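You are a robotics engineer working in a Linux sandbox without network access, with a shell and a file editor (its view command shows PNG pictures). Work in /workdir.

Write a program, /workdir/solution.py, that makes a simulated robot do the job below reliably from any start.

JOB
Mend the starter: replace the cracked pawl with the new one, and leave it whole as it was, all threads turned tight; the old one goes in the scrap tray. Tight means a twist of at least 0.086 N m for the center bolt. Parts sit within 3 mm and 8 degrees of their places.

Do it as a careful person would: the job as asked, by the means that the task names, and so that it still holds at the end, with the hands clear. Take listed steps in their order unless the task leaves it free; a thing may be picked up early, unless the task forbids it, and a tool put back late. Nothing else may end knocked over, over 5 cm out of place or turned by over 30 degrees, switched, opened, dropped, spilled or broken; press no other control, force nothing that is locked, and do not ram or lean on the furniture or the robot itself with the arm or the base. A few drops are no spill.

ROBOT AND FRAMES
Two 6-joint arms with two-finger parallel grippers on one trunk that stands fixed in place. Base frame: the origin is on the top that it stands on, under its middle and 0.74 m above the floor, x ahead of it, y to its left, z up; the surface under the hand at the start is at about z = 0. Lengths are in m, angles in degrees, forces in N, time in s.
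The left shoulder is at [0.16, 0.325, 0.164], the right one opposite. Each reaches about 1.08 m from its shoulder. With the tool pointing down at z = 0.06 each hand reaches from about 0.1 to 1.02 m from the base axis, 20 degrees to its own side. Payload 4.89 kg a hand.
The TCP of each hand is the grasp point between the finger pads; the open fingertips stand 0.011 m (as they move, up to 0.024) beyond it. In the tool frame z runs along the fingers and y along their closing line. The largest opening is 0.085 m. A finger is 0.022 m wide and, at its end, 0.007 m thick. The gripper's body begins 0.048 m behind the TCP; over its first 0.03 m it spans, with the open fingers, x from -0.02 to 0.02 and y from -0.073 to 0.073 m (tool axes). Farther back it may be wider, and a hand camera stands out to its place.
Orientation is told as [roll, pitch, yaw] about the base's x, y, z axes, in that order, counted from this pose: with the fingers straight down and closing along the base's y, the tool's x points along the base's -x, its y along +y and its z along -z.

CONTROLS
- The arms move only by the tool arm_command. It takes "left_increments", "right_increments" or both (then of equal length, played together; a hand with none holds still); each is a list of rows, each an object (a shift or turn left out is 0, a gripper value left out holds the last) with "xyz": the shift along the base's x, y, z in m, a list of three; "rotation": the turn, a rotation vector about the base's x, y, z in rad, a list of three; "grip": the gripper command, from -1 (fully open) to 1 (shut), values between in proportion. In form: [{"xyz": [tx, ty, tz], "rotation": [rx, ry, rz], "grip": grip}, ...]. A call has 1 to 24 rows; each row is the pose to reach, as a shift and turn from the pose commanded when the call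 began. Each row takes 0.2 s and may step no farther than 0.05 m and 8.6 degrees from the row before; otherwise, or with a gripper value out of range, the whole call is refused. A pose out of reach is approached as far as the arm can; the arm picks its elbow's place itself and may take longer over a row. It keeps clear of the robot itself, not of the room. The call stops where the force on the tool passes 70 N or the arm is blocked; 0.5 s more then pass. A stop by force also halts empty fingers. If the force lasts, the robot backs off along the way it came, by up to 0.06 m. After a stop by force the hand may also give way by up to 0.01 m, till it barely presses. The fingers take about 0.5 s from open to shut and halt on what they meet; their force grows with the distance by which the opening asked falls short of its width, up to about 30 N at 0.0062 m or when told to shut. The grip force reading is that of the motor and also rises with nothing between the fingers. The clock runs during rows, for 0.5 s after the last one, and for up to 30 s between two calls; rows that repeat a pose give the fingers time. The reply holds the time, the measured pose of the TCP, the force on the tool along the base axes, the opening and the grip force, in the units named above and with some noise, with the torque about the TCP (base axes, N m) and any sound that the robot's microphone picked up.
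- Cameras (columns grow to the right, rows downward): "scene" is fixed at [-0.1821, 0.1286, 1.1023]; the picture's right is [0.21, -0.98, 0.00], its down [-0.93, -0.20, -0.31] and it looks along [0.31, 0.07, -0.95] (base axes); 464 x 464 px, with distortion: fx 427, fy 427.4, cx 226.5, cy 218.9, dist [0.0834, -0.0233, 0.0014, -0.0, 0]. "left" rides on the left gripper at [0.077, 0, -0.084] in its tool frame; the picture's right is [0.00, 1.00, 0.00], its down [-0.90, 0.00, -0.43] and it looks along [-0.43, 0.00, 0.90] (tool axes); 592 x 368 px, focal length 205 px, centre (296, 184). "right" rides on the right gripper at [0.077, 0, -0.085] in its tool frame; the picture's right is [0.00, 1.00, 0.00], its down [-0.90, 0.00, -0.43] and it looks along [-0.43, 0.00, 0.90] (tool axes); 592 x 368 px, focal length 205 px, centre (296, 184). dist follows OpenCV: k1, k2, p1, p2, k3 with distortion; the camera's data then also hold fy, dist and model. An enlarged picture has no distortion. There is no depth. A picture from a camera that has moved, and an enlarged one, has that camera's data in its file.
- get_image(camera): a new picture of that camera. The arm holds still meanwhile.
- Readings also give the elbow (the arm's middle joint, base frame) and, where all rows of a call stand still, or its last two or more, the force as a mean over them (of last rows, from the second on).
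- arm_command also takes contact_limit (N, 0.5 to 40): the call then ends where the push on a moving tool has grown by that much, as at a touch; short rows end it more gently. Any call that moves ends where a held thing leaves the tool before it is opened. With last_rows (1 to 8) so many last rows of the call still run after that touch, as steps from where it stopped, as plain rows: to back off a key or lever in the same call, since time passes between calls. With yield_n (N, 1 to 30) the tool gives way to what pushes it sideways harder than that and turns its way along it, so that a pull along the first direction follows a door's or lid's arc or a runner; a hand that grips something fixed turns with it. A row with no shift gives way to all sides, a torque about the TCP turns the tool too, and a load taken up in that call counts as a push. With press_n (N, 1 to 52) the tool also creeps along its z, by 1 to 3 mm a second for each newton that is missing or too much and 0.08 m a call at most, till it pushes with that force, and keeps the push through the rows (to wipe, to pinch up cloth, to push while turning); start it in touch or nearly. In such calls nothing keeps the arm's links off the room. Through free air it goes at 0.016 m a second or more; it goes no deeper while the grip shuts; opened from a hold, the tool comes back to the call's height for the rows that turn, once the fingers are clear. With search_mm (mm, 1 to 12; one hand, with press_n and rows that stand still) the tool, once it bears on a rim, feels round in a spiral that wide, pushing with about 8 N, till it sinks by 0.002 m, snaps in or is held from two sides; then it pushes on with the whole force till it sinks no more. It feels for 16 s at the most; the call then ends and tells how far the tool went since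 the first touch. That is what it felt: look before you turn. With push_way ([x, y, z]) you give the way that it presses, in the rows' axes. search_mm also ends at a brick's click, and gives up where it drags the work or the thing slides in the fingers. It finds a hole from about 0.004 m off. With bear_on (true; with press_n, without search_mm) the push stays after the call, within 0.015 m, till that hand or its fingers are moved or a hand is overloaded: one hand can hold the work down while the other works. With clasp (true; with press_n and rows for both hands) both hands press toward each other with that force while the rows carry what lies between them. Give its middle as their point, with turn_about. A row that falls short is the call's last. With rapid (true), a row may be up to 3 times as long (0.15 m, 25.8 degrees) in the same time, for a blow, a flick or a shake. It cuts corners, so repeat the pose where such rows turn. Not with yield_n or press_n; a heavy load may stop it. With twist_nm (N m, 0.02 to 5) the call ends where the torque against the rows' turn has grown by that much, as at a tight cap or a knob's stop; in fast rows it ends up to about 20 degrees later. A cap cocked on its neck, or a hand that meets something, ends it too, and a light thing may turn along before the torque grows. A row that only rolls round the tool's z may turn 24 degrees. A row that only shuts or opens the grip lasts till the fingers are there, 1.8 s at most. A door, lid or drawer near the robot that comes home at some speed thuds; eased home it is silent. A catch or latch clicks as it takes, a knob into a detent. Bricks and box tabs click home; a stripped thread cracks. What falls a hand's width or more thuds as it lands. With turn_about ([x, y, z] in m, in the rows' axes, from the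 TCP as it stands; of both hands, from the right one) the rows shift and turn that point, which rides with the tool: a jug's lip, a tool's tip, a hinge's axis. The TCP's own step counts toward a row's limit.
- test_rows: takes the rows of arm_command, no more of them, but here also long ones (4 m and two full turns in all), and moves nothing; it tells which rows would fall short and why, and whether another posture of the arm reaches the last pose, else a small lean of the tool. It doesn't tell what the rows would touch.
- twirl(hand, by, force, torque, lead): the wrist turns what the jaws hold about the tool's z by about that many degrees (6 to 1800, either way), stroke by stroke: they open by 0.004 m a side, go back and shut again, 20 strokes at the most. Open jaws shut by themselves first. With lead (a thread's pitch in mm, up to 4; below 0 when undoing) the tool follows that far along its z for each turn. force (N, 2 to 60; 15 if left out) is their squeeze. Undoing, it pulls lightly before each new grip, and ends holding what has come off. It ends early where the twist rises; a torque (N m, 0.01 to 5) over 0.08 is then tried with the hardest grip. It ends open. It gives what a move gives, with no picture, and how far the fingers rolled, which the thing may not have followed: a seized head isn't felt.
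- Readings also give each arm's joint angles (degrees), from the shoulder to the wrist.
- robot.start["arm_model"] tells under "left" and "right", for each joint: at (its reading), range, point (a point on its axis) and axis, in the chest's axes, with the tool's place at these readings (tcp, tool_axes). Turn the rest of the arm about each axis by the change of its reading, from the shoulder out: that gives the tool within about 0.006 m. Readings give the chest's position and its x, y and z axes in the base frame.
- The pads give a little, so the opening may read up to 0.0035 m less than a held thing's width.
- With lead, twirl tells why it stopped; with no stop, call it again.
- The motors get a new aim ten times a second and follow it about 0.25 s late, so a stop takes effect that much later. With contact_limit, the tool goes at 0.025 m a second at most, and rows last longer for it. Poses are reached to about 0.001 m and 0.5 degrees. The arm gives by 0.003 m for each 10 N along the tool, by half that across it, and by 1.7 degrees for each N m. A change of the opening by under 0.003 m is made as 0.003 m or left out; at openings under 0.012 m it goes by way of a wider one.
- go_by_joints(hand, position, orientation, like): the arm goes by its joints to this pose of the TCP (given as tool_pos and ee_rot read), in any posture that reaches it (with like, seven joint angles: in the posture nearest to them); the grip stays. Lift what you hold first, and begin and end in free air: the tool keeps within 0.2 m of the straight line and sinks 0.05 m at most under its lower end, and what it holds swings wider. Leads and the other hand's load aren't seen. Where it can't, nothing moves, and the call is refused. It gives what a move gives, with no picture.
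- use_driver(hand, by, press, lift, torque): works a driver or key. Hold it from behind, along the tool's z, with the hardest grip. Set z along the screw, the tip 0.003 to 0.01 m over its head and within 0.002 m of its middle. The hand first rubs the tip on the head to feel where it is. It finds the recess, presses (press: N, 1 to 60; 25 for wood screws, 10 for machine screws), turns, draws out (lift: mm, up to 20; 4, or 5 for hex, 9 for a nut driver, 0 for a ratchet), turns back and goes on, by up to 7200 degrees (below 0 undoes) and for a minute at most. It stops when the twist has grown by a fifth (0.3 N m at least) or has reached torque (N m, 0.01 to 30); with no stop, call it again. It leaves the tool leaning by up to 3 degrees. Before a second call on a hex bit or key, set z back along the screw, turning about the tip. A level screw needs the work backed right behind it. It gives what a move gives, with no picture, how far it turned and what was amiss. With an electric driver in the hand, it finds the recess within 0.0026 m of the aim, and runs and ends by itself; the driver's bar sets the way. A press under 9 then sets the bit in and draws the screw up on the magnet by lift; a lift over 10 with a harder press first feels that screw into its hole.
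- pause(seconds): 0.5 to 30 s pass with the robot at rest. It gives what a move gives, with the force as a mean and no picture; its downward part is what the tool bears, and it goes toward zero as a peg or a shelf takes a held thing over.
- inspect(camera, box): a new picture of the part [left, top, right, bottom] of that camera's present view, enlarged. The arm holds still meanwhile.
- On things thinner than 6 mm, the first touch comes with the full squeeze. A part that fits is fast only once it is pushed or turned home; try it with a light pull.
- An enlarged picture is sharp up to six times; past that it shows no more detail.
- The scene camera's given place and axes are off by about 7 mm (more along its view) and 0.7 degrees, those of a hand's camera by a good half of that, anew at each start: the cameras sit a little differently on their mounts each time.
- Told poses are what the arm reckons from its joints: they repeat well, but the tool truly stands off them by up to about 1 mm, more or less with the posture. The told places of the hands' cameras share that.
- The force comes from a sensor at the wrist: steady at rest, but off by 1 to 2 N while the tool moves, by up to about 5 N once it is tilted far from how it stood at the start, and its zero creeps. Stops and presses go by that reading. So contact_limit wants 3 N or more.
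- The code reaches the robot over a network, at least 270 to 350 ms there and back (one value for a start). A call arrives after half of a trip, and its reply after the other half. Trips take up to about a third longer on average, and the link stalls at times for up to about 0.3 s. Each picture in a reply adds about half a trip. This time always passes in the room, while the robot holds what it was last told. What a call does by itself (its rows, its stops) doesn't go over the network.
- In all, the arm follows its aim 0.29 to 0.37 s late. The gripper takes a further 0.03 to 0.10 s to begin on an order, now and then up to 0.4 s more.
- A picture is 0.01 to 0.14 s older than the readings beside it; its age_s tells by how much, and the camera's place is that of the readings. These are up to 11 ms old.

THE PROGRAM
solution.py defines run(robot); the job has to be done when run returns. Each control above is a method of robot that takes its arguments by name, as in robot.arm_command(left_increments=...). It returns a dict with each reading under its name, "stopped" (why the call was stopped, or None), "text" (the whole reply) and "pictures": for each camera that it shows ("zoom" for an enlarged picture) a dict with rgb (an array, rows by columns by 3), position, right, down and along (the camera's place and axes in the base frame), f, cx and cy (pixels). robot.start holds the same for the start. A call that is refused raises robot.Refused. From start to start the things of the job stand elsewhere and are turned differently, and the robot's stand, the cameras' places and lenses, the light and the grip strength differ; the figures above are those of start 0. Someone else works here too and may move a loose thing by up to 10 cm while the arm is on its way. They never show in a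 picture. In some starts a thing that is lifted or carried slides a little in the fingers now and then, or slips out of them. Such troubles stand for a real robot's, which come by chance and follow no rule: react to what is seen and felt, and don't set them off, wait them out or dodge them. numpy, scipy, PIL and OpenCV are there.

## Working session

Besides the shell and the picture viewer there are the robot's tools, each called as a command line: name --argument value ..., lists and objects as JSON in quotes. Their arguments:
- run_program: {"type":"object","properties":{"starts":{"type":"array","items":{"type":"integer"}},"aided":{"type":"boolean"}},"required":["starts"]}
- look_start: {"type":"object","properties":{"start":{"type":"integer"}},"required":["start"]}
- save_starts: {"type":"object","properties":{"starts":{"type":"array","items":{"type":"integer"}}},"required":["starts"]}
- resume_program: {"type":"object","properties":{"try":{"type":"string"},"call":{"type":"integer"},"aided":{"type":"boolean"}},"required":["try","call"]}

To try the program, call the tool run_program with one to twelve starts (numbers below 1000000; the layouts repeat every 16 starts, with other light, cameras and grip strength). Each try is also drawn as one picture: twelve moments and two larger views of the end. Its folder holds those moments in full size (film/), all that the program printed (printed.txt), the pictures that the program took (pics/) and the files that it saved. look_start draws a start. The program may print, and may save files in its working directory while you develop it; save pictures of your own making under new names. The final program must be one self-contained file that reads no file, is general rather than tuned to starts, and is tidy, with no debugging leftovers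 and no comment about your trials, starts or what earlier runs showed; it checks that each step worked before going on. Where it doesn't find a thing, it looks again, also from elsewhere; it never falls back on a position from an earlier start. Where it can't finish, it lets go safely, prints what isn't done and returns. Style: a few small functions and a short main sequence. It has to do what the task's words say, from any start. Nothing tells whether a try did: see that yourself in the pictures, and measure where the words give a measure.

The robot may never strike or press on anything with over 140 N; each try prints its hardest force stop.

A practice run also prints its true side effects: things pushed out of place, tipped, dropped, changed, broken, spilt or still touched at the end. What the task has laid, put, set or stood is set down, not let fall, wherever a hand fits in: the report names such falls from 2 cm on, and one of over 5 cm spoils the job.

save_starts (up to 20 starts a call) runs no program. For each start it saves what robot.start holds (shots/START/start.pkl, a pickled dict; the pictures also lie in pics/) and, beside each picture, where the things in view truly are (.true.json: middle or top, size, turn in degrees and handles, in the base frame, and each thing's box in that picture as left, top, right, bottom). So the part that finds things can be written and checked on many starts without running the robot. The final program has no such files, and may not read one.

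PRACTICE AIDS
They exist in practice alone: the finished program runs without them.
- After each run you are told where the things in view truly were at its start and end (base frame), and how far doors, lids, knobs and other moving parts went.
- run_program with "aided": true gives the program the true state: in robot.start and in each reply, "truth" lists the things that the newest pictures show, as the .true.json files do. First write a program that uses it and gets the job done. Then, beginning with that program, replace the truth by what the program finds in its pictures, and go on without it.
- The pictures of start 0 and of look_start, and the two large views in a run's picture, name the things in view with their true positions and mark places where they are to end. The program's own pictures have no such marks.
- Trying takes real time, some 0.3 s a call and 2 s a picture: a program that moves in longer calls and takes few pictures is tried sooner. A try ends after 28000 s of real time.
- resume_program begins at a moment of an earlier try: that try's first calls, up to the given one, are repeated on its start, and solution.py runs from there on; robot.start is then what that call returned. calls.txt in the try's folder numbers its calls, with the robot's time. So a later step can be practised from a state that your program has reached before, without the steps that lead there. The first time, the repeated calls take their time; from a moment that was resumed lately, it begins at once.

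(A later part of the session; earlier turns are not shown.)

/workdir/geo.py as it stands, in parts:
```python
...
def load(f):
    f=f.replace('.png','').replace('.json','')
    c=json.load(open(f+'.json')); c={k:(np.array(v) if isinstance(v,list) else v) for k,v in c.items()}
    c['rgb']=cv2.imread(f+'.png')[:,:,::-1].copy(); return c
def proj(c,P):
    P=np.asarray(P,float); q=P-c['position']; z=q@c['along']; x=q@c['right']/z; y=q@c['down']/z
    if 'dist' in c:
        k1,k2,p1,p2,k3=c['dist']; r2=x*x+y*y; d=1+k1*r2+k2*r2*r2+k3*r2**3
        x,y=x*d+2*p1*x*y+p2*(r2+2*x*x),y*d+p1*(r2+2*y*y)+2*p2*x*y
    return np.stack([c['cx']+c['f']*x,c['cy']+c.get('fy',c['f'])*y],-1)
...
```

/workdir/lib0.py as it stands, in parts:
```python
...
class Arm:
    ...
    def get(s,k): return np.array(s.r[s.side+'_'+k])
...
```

View /workdir/m.png

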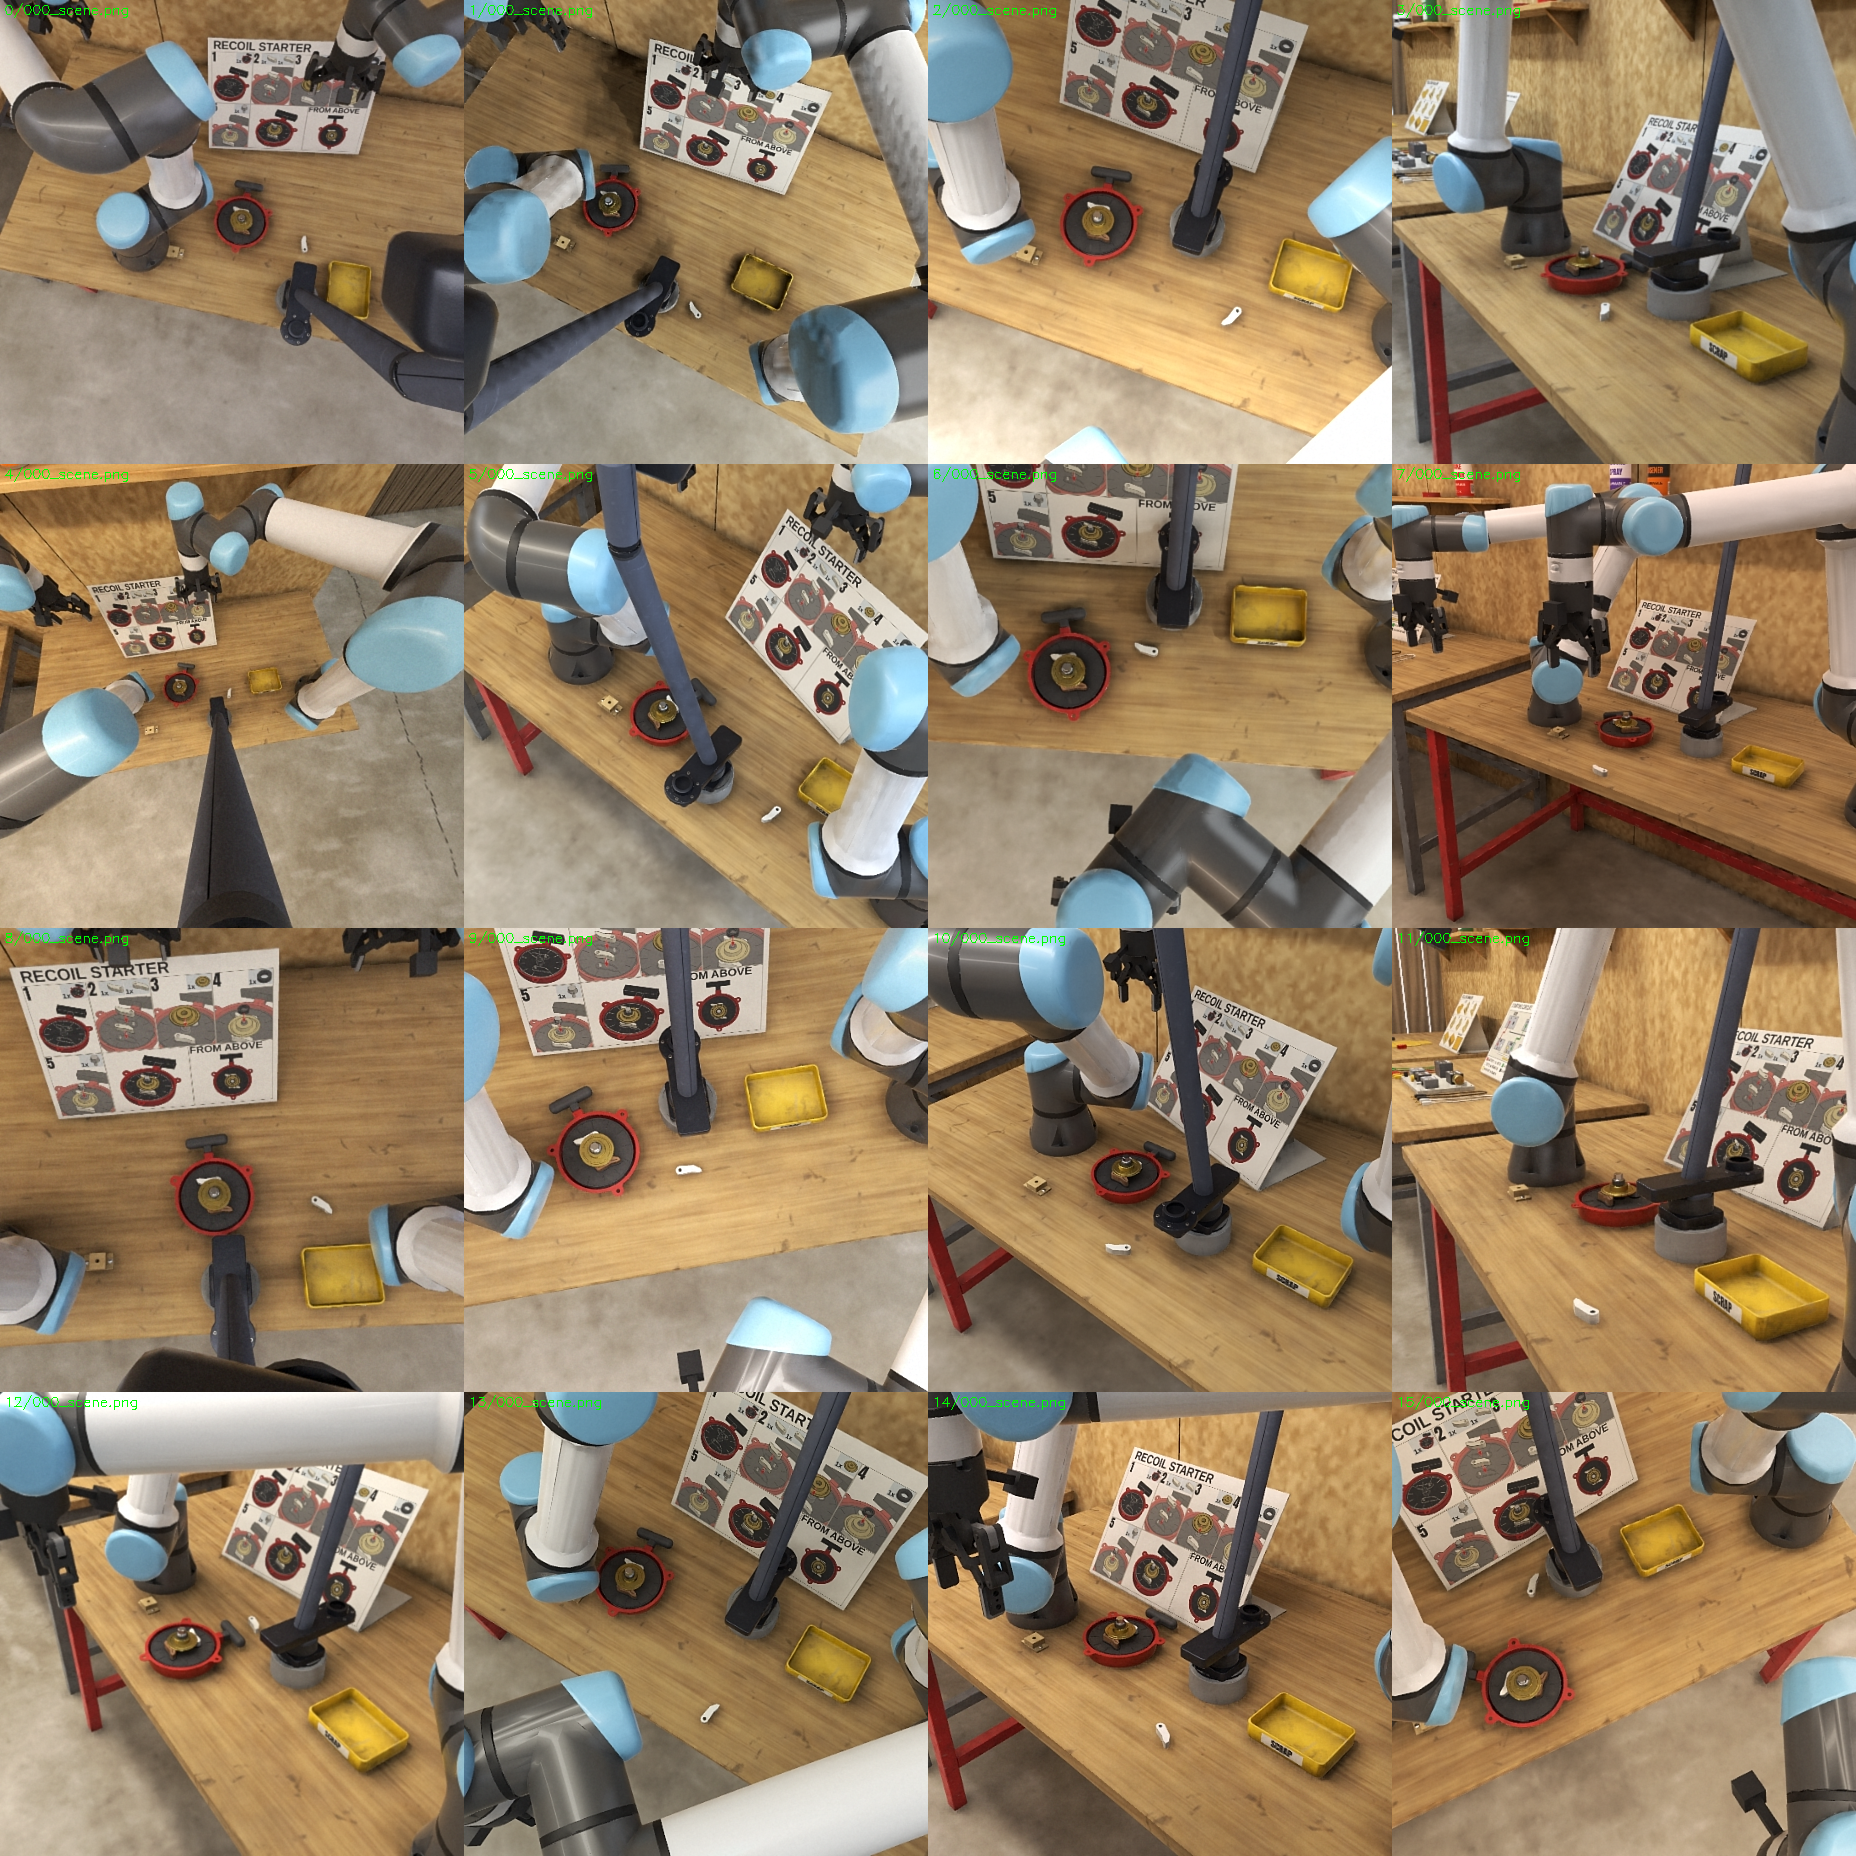

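View /workdir/m2.png

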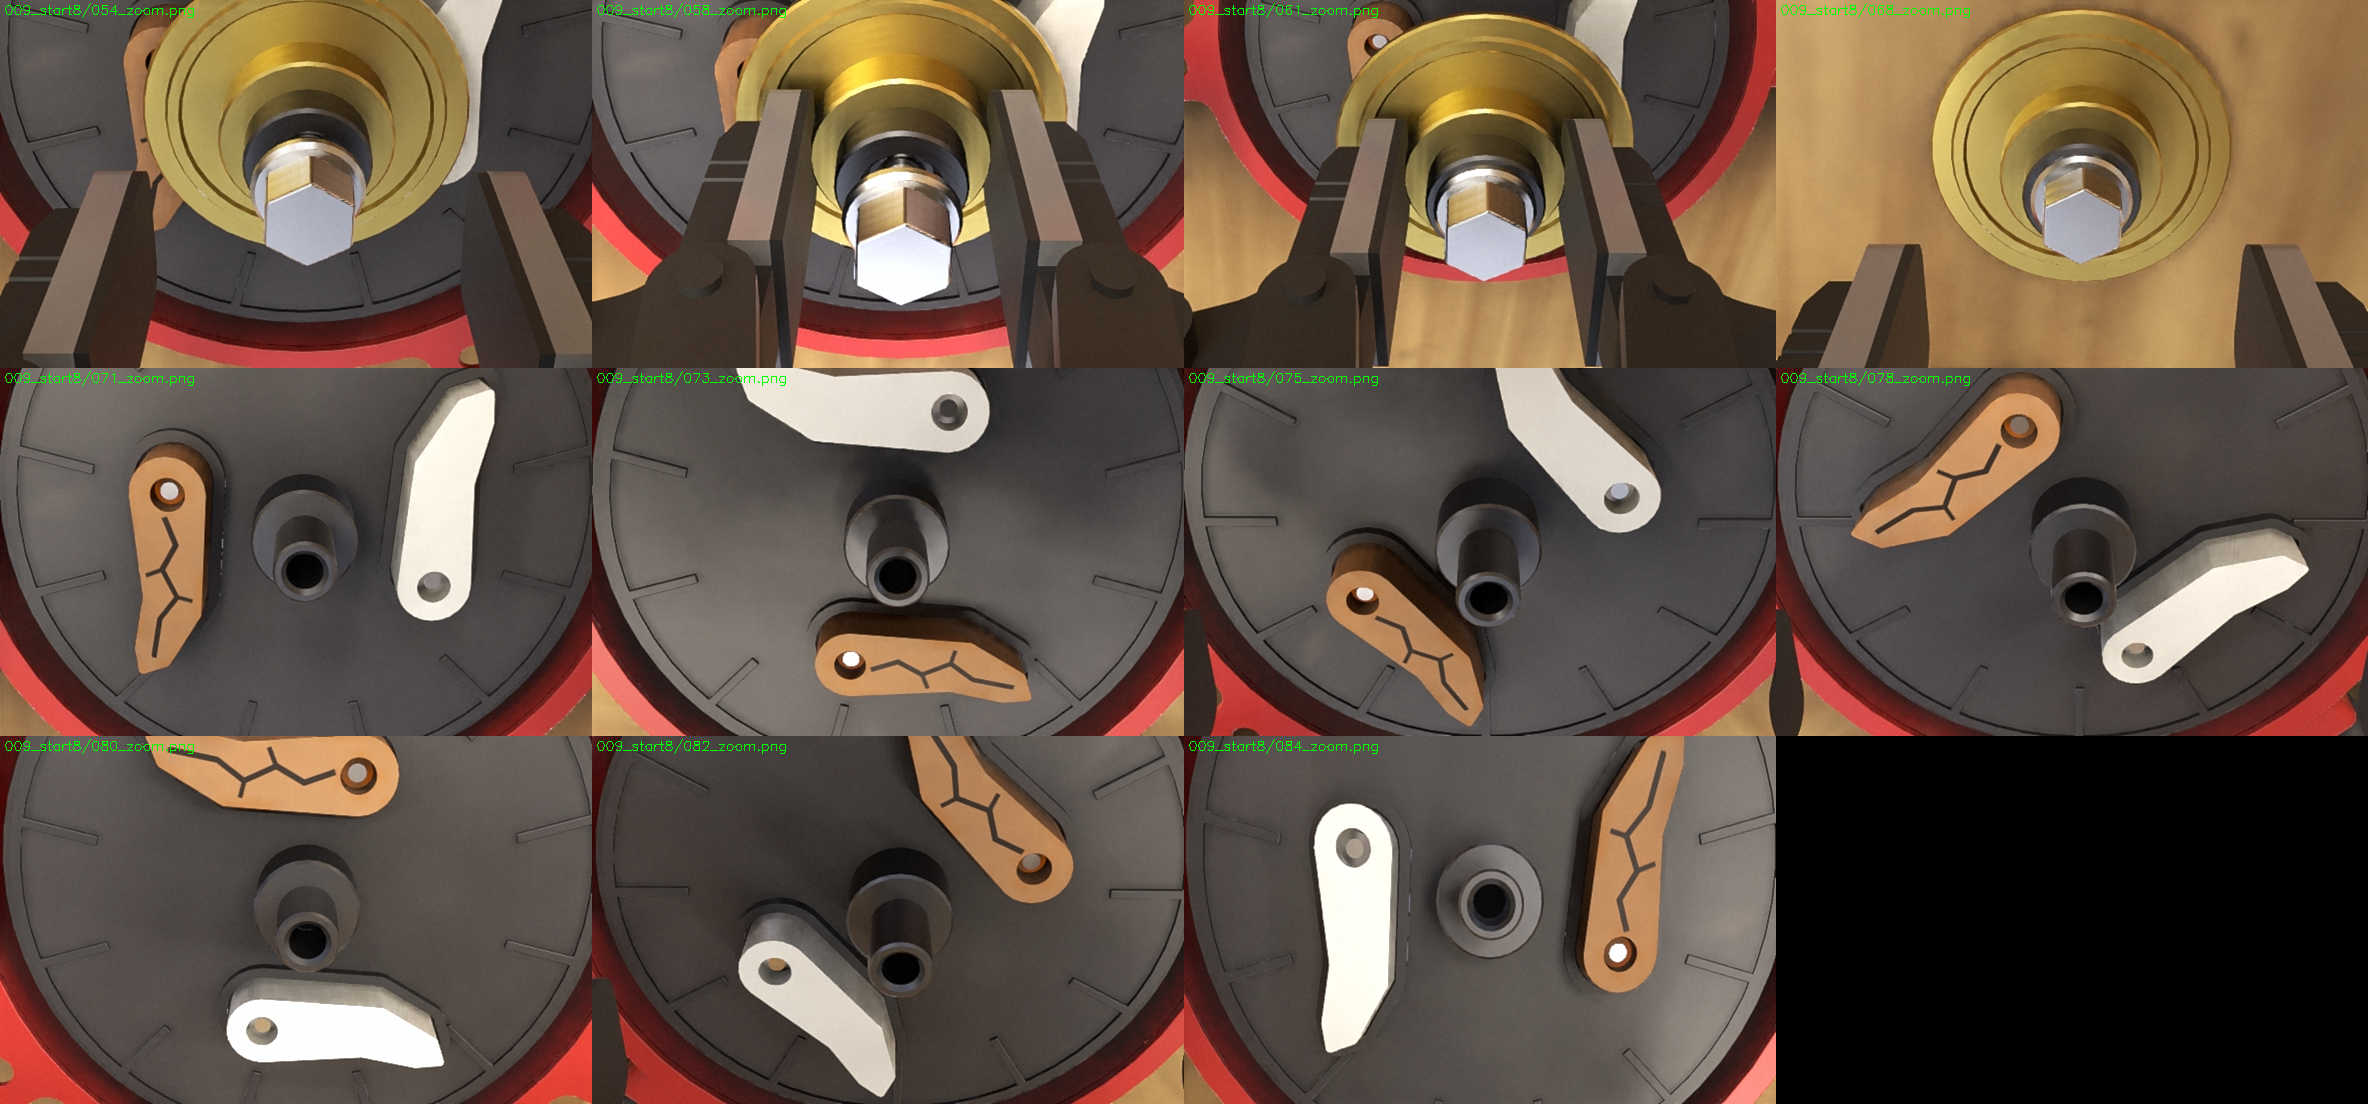

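```bash
cd /workdir; ls runs/013_start19; for r in 012_start19 013_start19 014_start8; do echo == $r; cut -c1-260 runs/$r/printed.txt | sed 's/ q \[[^]]*\]//' | head -40; done; cat runs/014_start8/calls.txt | tail -30 | cut -c1-250
```

```text
calls.txt
film
film.png
printed.txt
solution.py
== 012_start19
 t 9.2 [-0.0993 -0.9004  0.3604] [ 1.000e-01 -2.000e-01 -1.197e+02] F [-0.6  0.   0.1] T [ 0.03 -0.07 -0.01] w 0.0853 gf 0.2 STOP None
free (np.float64(0.013), np.float64(0.007))
held t 43.3 [ 0.0742 -0.1795  0.0848] [  0.2  -0.1 -89. ] F [1.2 1.  0.4] T [-0.02  0.09  0.01] w 0.0127 gf 19.9 STOP None
press t 46.7 [ 0.0741 -0.1801  0.0832] [  0.4  -0.2 -89. ] F [ 2.1  4.7 18.7] T [0.18 0.03 0.02] w 0.0127 gf 19.7 STOP None
(np.float64(0.02), np.float64(0.007))
0.0831 -92.7 [-1.1  2.8 18.8] (np.float64(0.051), np.float64(0.006)) 0.0133 88.0 91.0 None
0.083 -96.7 [-1.3  3.2 18.3] (np.float64(0.05), np.float64(0.014)) 0.0133 85.0 91.0 None
0.0829 -100.8 [ 0.6  2.  20.1] (np.float64(0.029), np.float64(0.009)) 0.0133 82.0 91.0 None
0.0829 -104.6 [ 0.3 -0.2 19.8] (np.float64(0.085), np.float64(0.017)) 0.0133 79.0 91.0 None
0.0829 -108.7 [-1.8 -0.2 17.6] (np.float64(0.079), np.float64(0.009)) 0.0135 76.0 91.0 None
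0.0829 -112.4 [-2.1  0.1 20.3] (np.float64(0.091), np.float64(0.009)) 0.014 76.0 91.0 None
0.0828 -116.7 [-0.4 -0.2 19.8] (np.float64(0.068), np.float64(0.011)) 0.0143 76.0 91.0 None
0.0827 -120.5 [-2.3  0.  20.6] (np.float64(0.082), np.float64(0.011)) 0.0143 75.0 91.0 None
0.0824 -124.7 [-3.4  7.3 44.3] (np.float64(0.064), np.float64(0.019)) 0.0148 75.0 91.0 None
0.0822 -128.8 [-4.6  5.4 45.7] (np.float64(0.075), np.float64(0.016)) 0.0148 75.0 91.0 None
0.0819 -132.9 [-4.5  5.1 45.1] (np.float64(0.049), np.float64(0.015)) 0.0156 75.0 91.0 None
0.0818 -136.8 [-5.5  1.9 44.7] (np.float64(0.048), np.float64(0.026)) 0.0161 75.0 91.0 None
== 013_start19
twirl 0.0848 -95.2 [ 0.6  0.3 -0.6] 0.01 0.0203 bolt 83.0 88.0 the twist at the wrist rose to the torque asked for
 1.0, 0.0], [0.0, 0.0, 1.0]]
fingers rolled: 1.0
strokes: 2
stopped: the twist at the wrist rose to the torque asked for
touch 0.0912 -59.9 [ 0.1 -0.4  0.4] 0.02 0.0 bolt 83.0 88.0 stopped in row 4 (left hand): the force on the tool changed 
press 0.0911 -59.9 [-0.9  5.3 19.2] 0.03 0.0 bolt 83.0 88.0 None
 0.0911 -69.8 [-1.4  3.8 20.9] 0.13 0.0 bolt 81.0 88.0 None
 0.0913 -79.7 [-2.4  3.5 20.7] 0.13 0.0 bolt 81.0 88.0 None
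 0.0912 -90.0 [-4.7  3.4 21. ] 0.13 0.0 bolt 81.0 88.0 None
 0.0912 -99.9 [-4.6  3.6 21.1] 0.12 0.0 bolt 80.0 88.0 None
press 0.0911 -99.9 [-5.1  7.2 35. ] 0.09 0.0 bolt 80.0 88.0 None
 0.0911 -109.7 [-5.2  7.7 34.4] 0.21 0.0 bolt 75.0 88.0 None
 0.0911 -119.8 [-6.3  5.3 34.1] 0.22 0.0 bolt 74.0 88.0 None
 0.0911 -129.8 [-6.   4.5 34.1] 0.21 0.0 bolt 73.0 88.0 None
 0.0911 -139.5 [-6.2  4.5 33.9] 0.2 0.0 bolt 73.0 88.0 None
press 0.091 -139.6 [-7.   9.2 48.2] 0.15 0.0 bolt 72.0 88.0 None
 0.091 -149.6 [-7.3  8.9 47.9] 0.29 0.0 bolt 69.0 88.0 None
 0.091 -159.5 [-6.8  6.3 49.5] 0.31 0.0 bolt 69.0 88.0 None
 0.091 -169.7 [-7.8  7.1 49.6] 0.31 0.0 bolt 69.0 88.0 None
 0.0911 -179.5 [-4.9  5.7 49.3] 0.3 0.0 bolt 69.0 88.0 None
== 014_start8
on zero 0.021 -1:0.11 -3:0.14 -5:0.18 -7:0.18 -9:0.17 w 0.0133 starter -84.0 washer -84.0
released -9.0
off zero 0.001 -8:-0.15 -6:-0.11 -4:-0.10 -2:-0.09 0:-0.08 3:-0.05 w 0.0133 starter -84.0 washer -84.0
released 3.0
top 35 -11:0.20 -14:0.21 -15:0.24 -16:0.23 -16:0.21 -17:0.22
released -17.0 []
on zero 0.03 -18:0.13 -19:0.16 -21:0.14 -22:0.16 -24:0.17 w 0.0133 starter -85.0 washer -85.0
released -24.0
top 50 -24:0.30 -24:0.31 -25:0.31 -25:0.31 -25:0.33 -25:0.31
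released -24.0 []
on zero 0.034 -25:0.16 -26:0.20 -27:0.21 -27:0.24 -27:0.19 -28:0.25 -28:0.19 -29:0.18 -30:0.21 -30:0.23 -30:0.17 -30:0.18 -31:0.24 -32:0.25 -31:0.18 -32:0.21 -33:0.20 -32:0.22 -34:0.23 -33:0.19 w 0.0133 starter -113.0 washer -113.0
released -34.0
off zero 0.028 -33:-0.19 -33:-0.21 -33:-0.24 -32:-0.19 -31:-0.23 -31:-0.18 -30:-0.18 -30:-0.23 -29:-0.19 -29:-0.23 -28:-0.17 -27:-0.22 -27:-0.20 -25:-0.20 -22:-0.18 -20:-0.17 -18:-0.15 -16:-0.16 -14:-0.15 -12:-0.23 -11:-0.20 -9:-0.17 -6:-0.18 -4:-0.15 -2:-0.16
released -2.0
163 246.2 s pause
164 247.5 s pause
165 248.9 s arm_command
166 250.9 s arm_command
167 252.3 s arm_command
168 253.7 s arm_command
169 255.1 s arm_command
170 256.5 s arm_command
171 257.9 s arm_command
172 259.2 s arm_command
173 260.6 s arm_command
174 262.0 s arm_command
175 263.4 s arm_command
176 264.8 s arm_command
177 266.2 s arm_command
178 267.6 s arm_command
179 268.9 s arm_command
180 270.4 s arm_command
181 271.7 s arm_command
182 273.1 s arm_command
183 274.5 s arm_command
184 275.9 s arm_command
185 277.3 s arm_command
186 278.7 s arm_command
187 280.1 s arm_command
188 281.5 s arm_command
189 282.9 s arm_command
190 284.2 s arm_command
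191 285.6 s arm_command
192 287.4 s arm_command
```

```bash
cd /workdir; cat > t2.py <<'E'
import pickle,json,numpy as np,glob
from scipy.spatial.transform import Rotation as Rot
np.set_printoptions(precision=4,suppress=True)
for i in list(range(16))+[16,17,21,26]:
    s=pickle.load(open(f'shots/{i}/start.pkl','rb'))
    th={}
    for f in glob.glob(f'shots/{i}/pics/*.true.json'):
        for t in json.load(open(f))['things']: th[t['name']]=t
    l=th.get('recoil starter leaflet')
    R=Rot.from_euler('xyz',s['left_ee_rot'],degrees=True).as_matrix()@np.diag([-1,1,-1]); c=s['pictures']['left']
    m=R.T@(np.array(c['position'])-s['left_tool_pos'])
    print(i,np.round(s['left_tool_pos'],2),np.round(s['right_tool_pos'],2),'leaf',l and (l['centre'][:2],l['yaw'],l['size']),m,R.T@np.array(c['along']),c['f'])
E
python t2.py
```

```text
0 [0.47 0.65 0.27] [0.39 0.02 0.33] leaf ([0.499, 0.115], -81.0, [0.42, 0.193, 0.265]) [ 0.0773 -0.0004 -0.0843] [-0.4309 -0.0006  0.9024] 204.7
1 [0.35 0.44 0.3 ] [0.39 0.02 0.35] leaf ([0.451, 0.035], -83.0, [0.42, 0.193, 0.265]) [ 0.077  -0.0007 -0.0841] [-0.4306 -0.0012  0.9025] 204.7
2 [ 0.56 -0.04  0.32] [ 0.48 -0.61  0.34] leaf None [ 0.0763 -0.0001 -0.0846] [-0.4296 -0.001   0.903 ] 204.7
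3 [ 0.56 -0.04  0.32] [ 0.31 -0.78  0.34] leaf None [ 0.0769  0.0008 -0.0843] [-0.4309 -0.0003  0.9024] 204.7
4 [0.37 0.42 0.26] [0.39 0.   0.26] leaf ([0.445, 0.171], -89.0, [0.42, 0.193, 0.265]) [ 0.0773 -0.0001 -0.0845] [-0.4304  0.0011  0.9026] 204.7
5 [0.37 0.42 0.32] [0.39 0.01 0.35] leaf ([0.395, 0.01], -107.0, [0.42, 0.193, 0.265]) [ 0.0766 -0.0006 -0.0846] [-0.4302 -0.0005  0.9028] 204.7
6 [ 0.47 -0.05  0.29] [ 0.48 -0.59  0.29] leaf None [ 0.0772  0.0005 -0.0843] [-0.4294  0.0012  0.9031] 204.7
7 [ 0.38 -0.06  0.29] [ 0.36 -0.52  0.25] leaf None [ 0.0764  0.0003 -0.0844] [-0.4298 -0.0001  0.9029] 204.7
8 [0.46 0.12 0.32] [ 0.41 -0.24  0.34] leaf ([0.432, 0.106], -88.0, [0.42, 0.193, 0.265]) [ 0.0776  0.0001 -0.0844] [-0.4303 -0.0012  0.9027] 204.7
9 [ 0.47 -0.06  0.29] [ 0.48 -0.49  0.26] leaf None [ 0.0774  0.0005 -0.0846] [-0.4309  0.0012  0.9024] 204.7
10 [0.29 0.38 0.26] [ 0.38 -0.28  0.17] leaf ([0.319, 0.152], -108.0, [0.42, 0.193, 0.265]) [ 0.0764 -0.0004 -0.0843] [-0.4322 -0.0015  0.9018] 204.7
11 [ 0.39 -0.04  0.32] [ 0.43 -0.46  0.3 ] leaf None [ 0.0774  0.0006 -0.0844] [-0.4303 -0.      0.9027] 204.7
12 [ 0.38 -0.06  0.29] [ 0.44 -0.58  0.3 ] leaf None [ 0.0767 -0.0007 -0.0847] [-0.4307 -0.0021  0.9025] 204.7
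13 [ 0.47 -0.08  0.33] [ 0.42 -0.55  0.31] leaf None [ 0.0763  0.0003 -0.0842] [-0.4294 -0.0005  0.9032] 204.7
14 [ 0.39 -0.05  0.33] [ 0.42 -0.58  0.26] leaf None [ 0.0761 -0.0005 -0.0845] [-0.4308  0.0001  0.9025] 204.7
15 [ 0.56 -0.    0.33] [ 0.48 -0.53  0.34] leaf None [ 0.0774 -0.0002 -0.0845] [-0.4318 -0.0009  0.9019] 204.7
16 [0.36 0.51 0.31] [0.38 0.06 0.33] leaf ([0.499, 0.115], -81.0, [0.42, 0.193, 0.265]) [ 0.0769  0.0004 -0.0843] [-0.4316  0.0012  0.9021] 204.7
17 [0.34 0.44 0.25] [0.38 0.06 0.35] leaf ([0.451, 0.035], -83.0, [0.42, 0.193, 0.265]) [ 0.0766  0.0008 -0.0847] [-0.4295 -0.0006  0.903 ] 204.7
21 [0.4  0.59 0.28] [0.38 0.07 0.22] leaf ([0.395, 0.01], -107.0, [0.42, 0.193, 0.265]) [ 0.0766  0.0006 -0.0847] [-0.4305  0.0005  0.9026] 204.7
26 [0.3  0.37 0.29] [ 0.38 -0.28  0.17] leaf ([0.319, 0.152], -108.0, [0.42, 0.193, 0.265]) [ 0.0766 -0.0001 -0.0845] [-0.4297 -0.0009  0.9031] 204.7
```

```bash
cd /workdir; cat > t3.py <<'E'
from geo import *
ims=[]
for i,(cx,cy,yaw) in [(8,(0.432,0.106,-88)),(24,(0.432,0.106,-88)),(0,(0.499,0.115,-81))]:
    c=load(f'shots/{i}/pics/000_scene')
    a=np.radians(yaw); ex=np.array([np.cos(a),np.sin(a),0]); ey=np.array([-np.sin(a),np.cos(a),0])
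    up=ey*np.sin(np.radians(27))+np.array([0,0,np.cos(np.radians(27))])
    U,V=np.meshgrid(np.arange(-0.25,0.25,0.001),np.arange(0.33,-0.03,-0.001))
    P=np.array([cx,cy,0])-0.0965*ey+U[...,None]*ex+V[...,None]*up
    uv=proj(c,P).astype(np.float32)-0.5
    im=cv2.remap(c['rgb'][:,:,::-1].copy(),uv[...,0],uv[...,1],cv2.INTER_CUBIC)
    for k in range(0,500,50): cv2.line(im,(k,0),(k,360),(0,200,0),1)
    for k in range(30,360,50): cv2.line(im,(0,k),(500,k),(0,200,0),1)
    ims.append(im)
cv2.imwrite('m.png',np.hstack(ims))
E
python t3.py; python - <<'E'
import cv2
a=cv2.imread('/workdir/runs/009_start8/pics/068_zoom.png'); b=cv2.imread('/workdir/runs/009_start8/pics/061_zoom.png'); c=cv2.imread('/workdir/runs/015_start8/pics/021_left.png')[184:,148:444]
import numpy as np
f=lambda x:(255*(x/255.)**0.6).astype('uint8')
cv2.imwrite('/workdir/m2.png',np.hstack([cv2.resize(f(b),None,fx=1.6,fy=1.6,interpolation=cv2.INTER_CUBIC),cv2.resize(f(c),None,fx=3.2,fy=3.2,interpolation=cv2.INTER_CUBIC)]))
E
```

```text
(no output)
```

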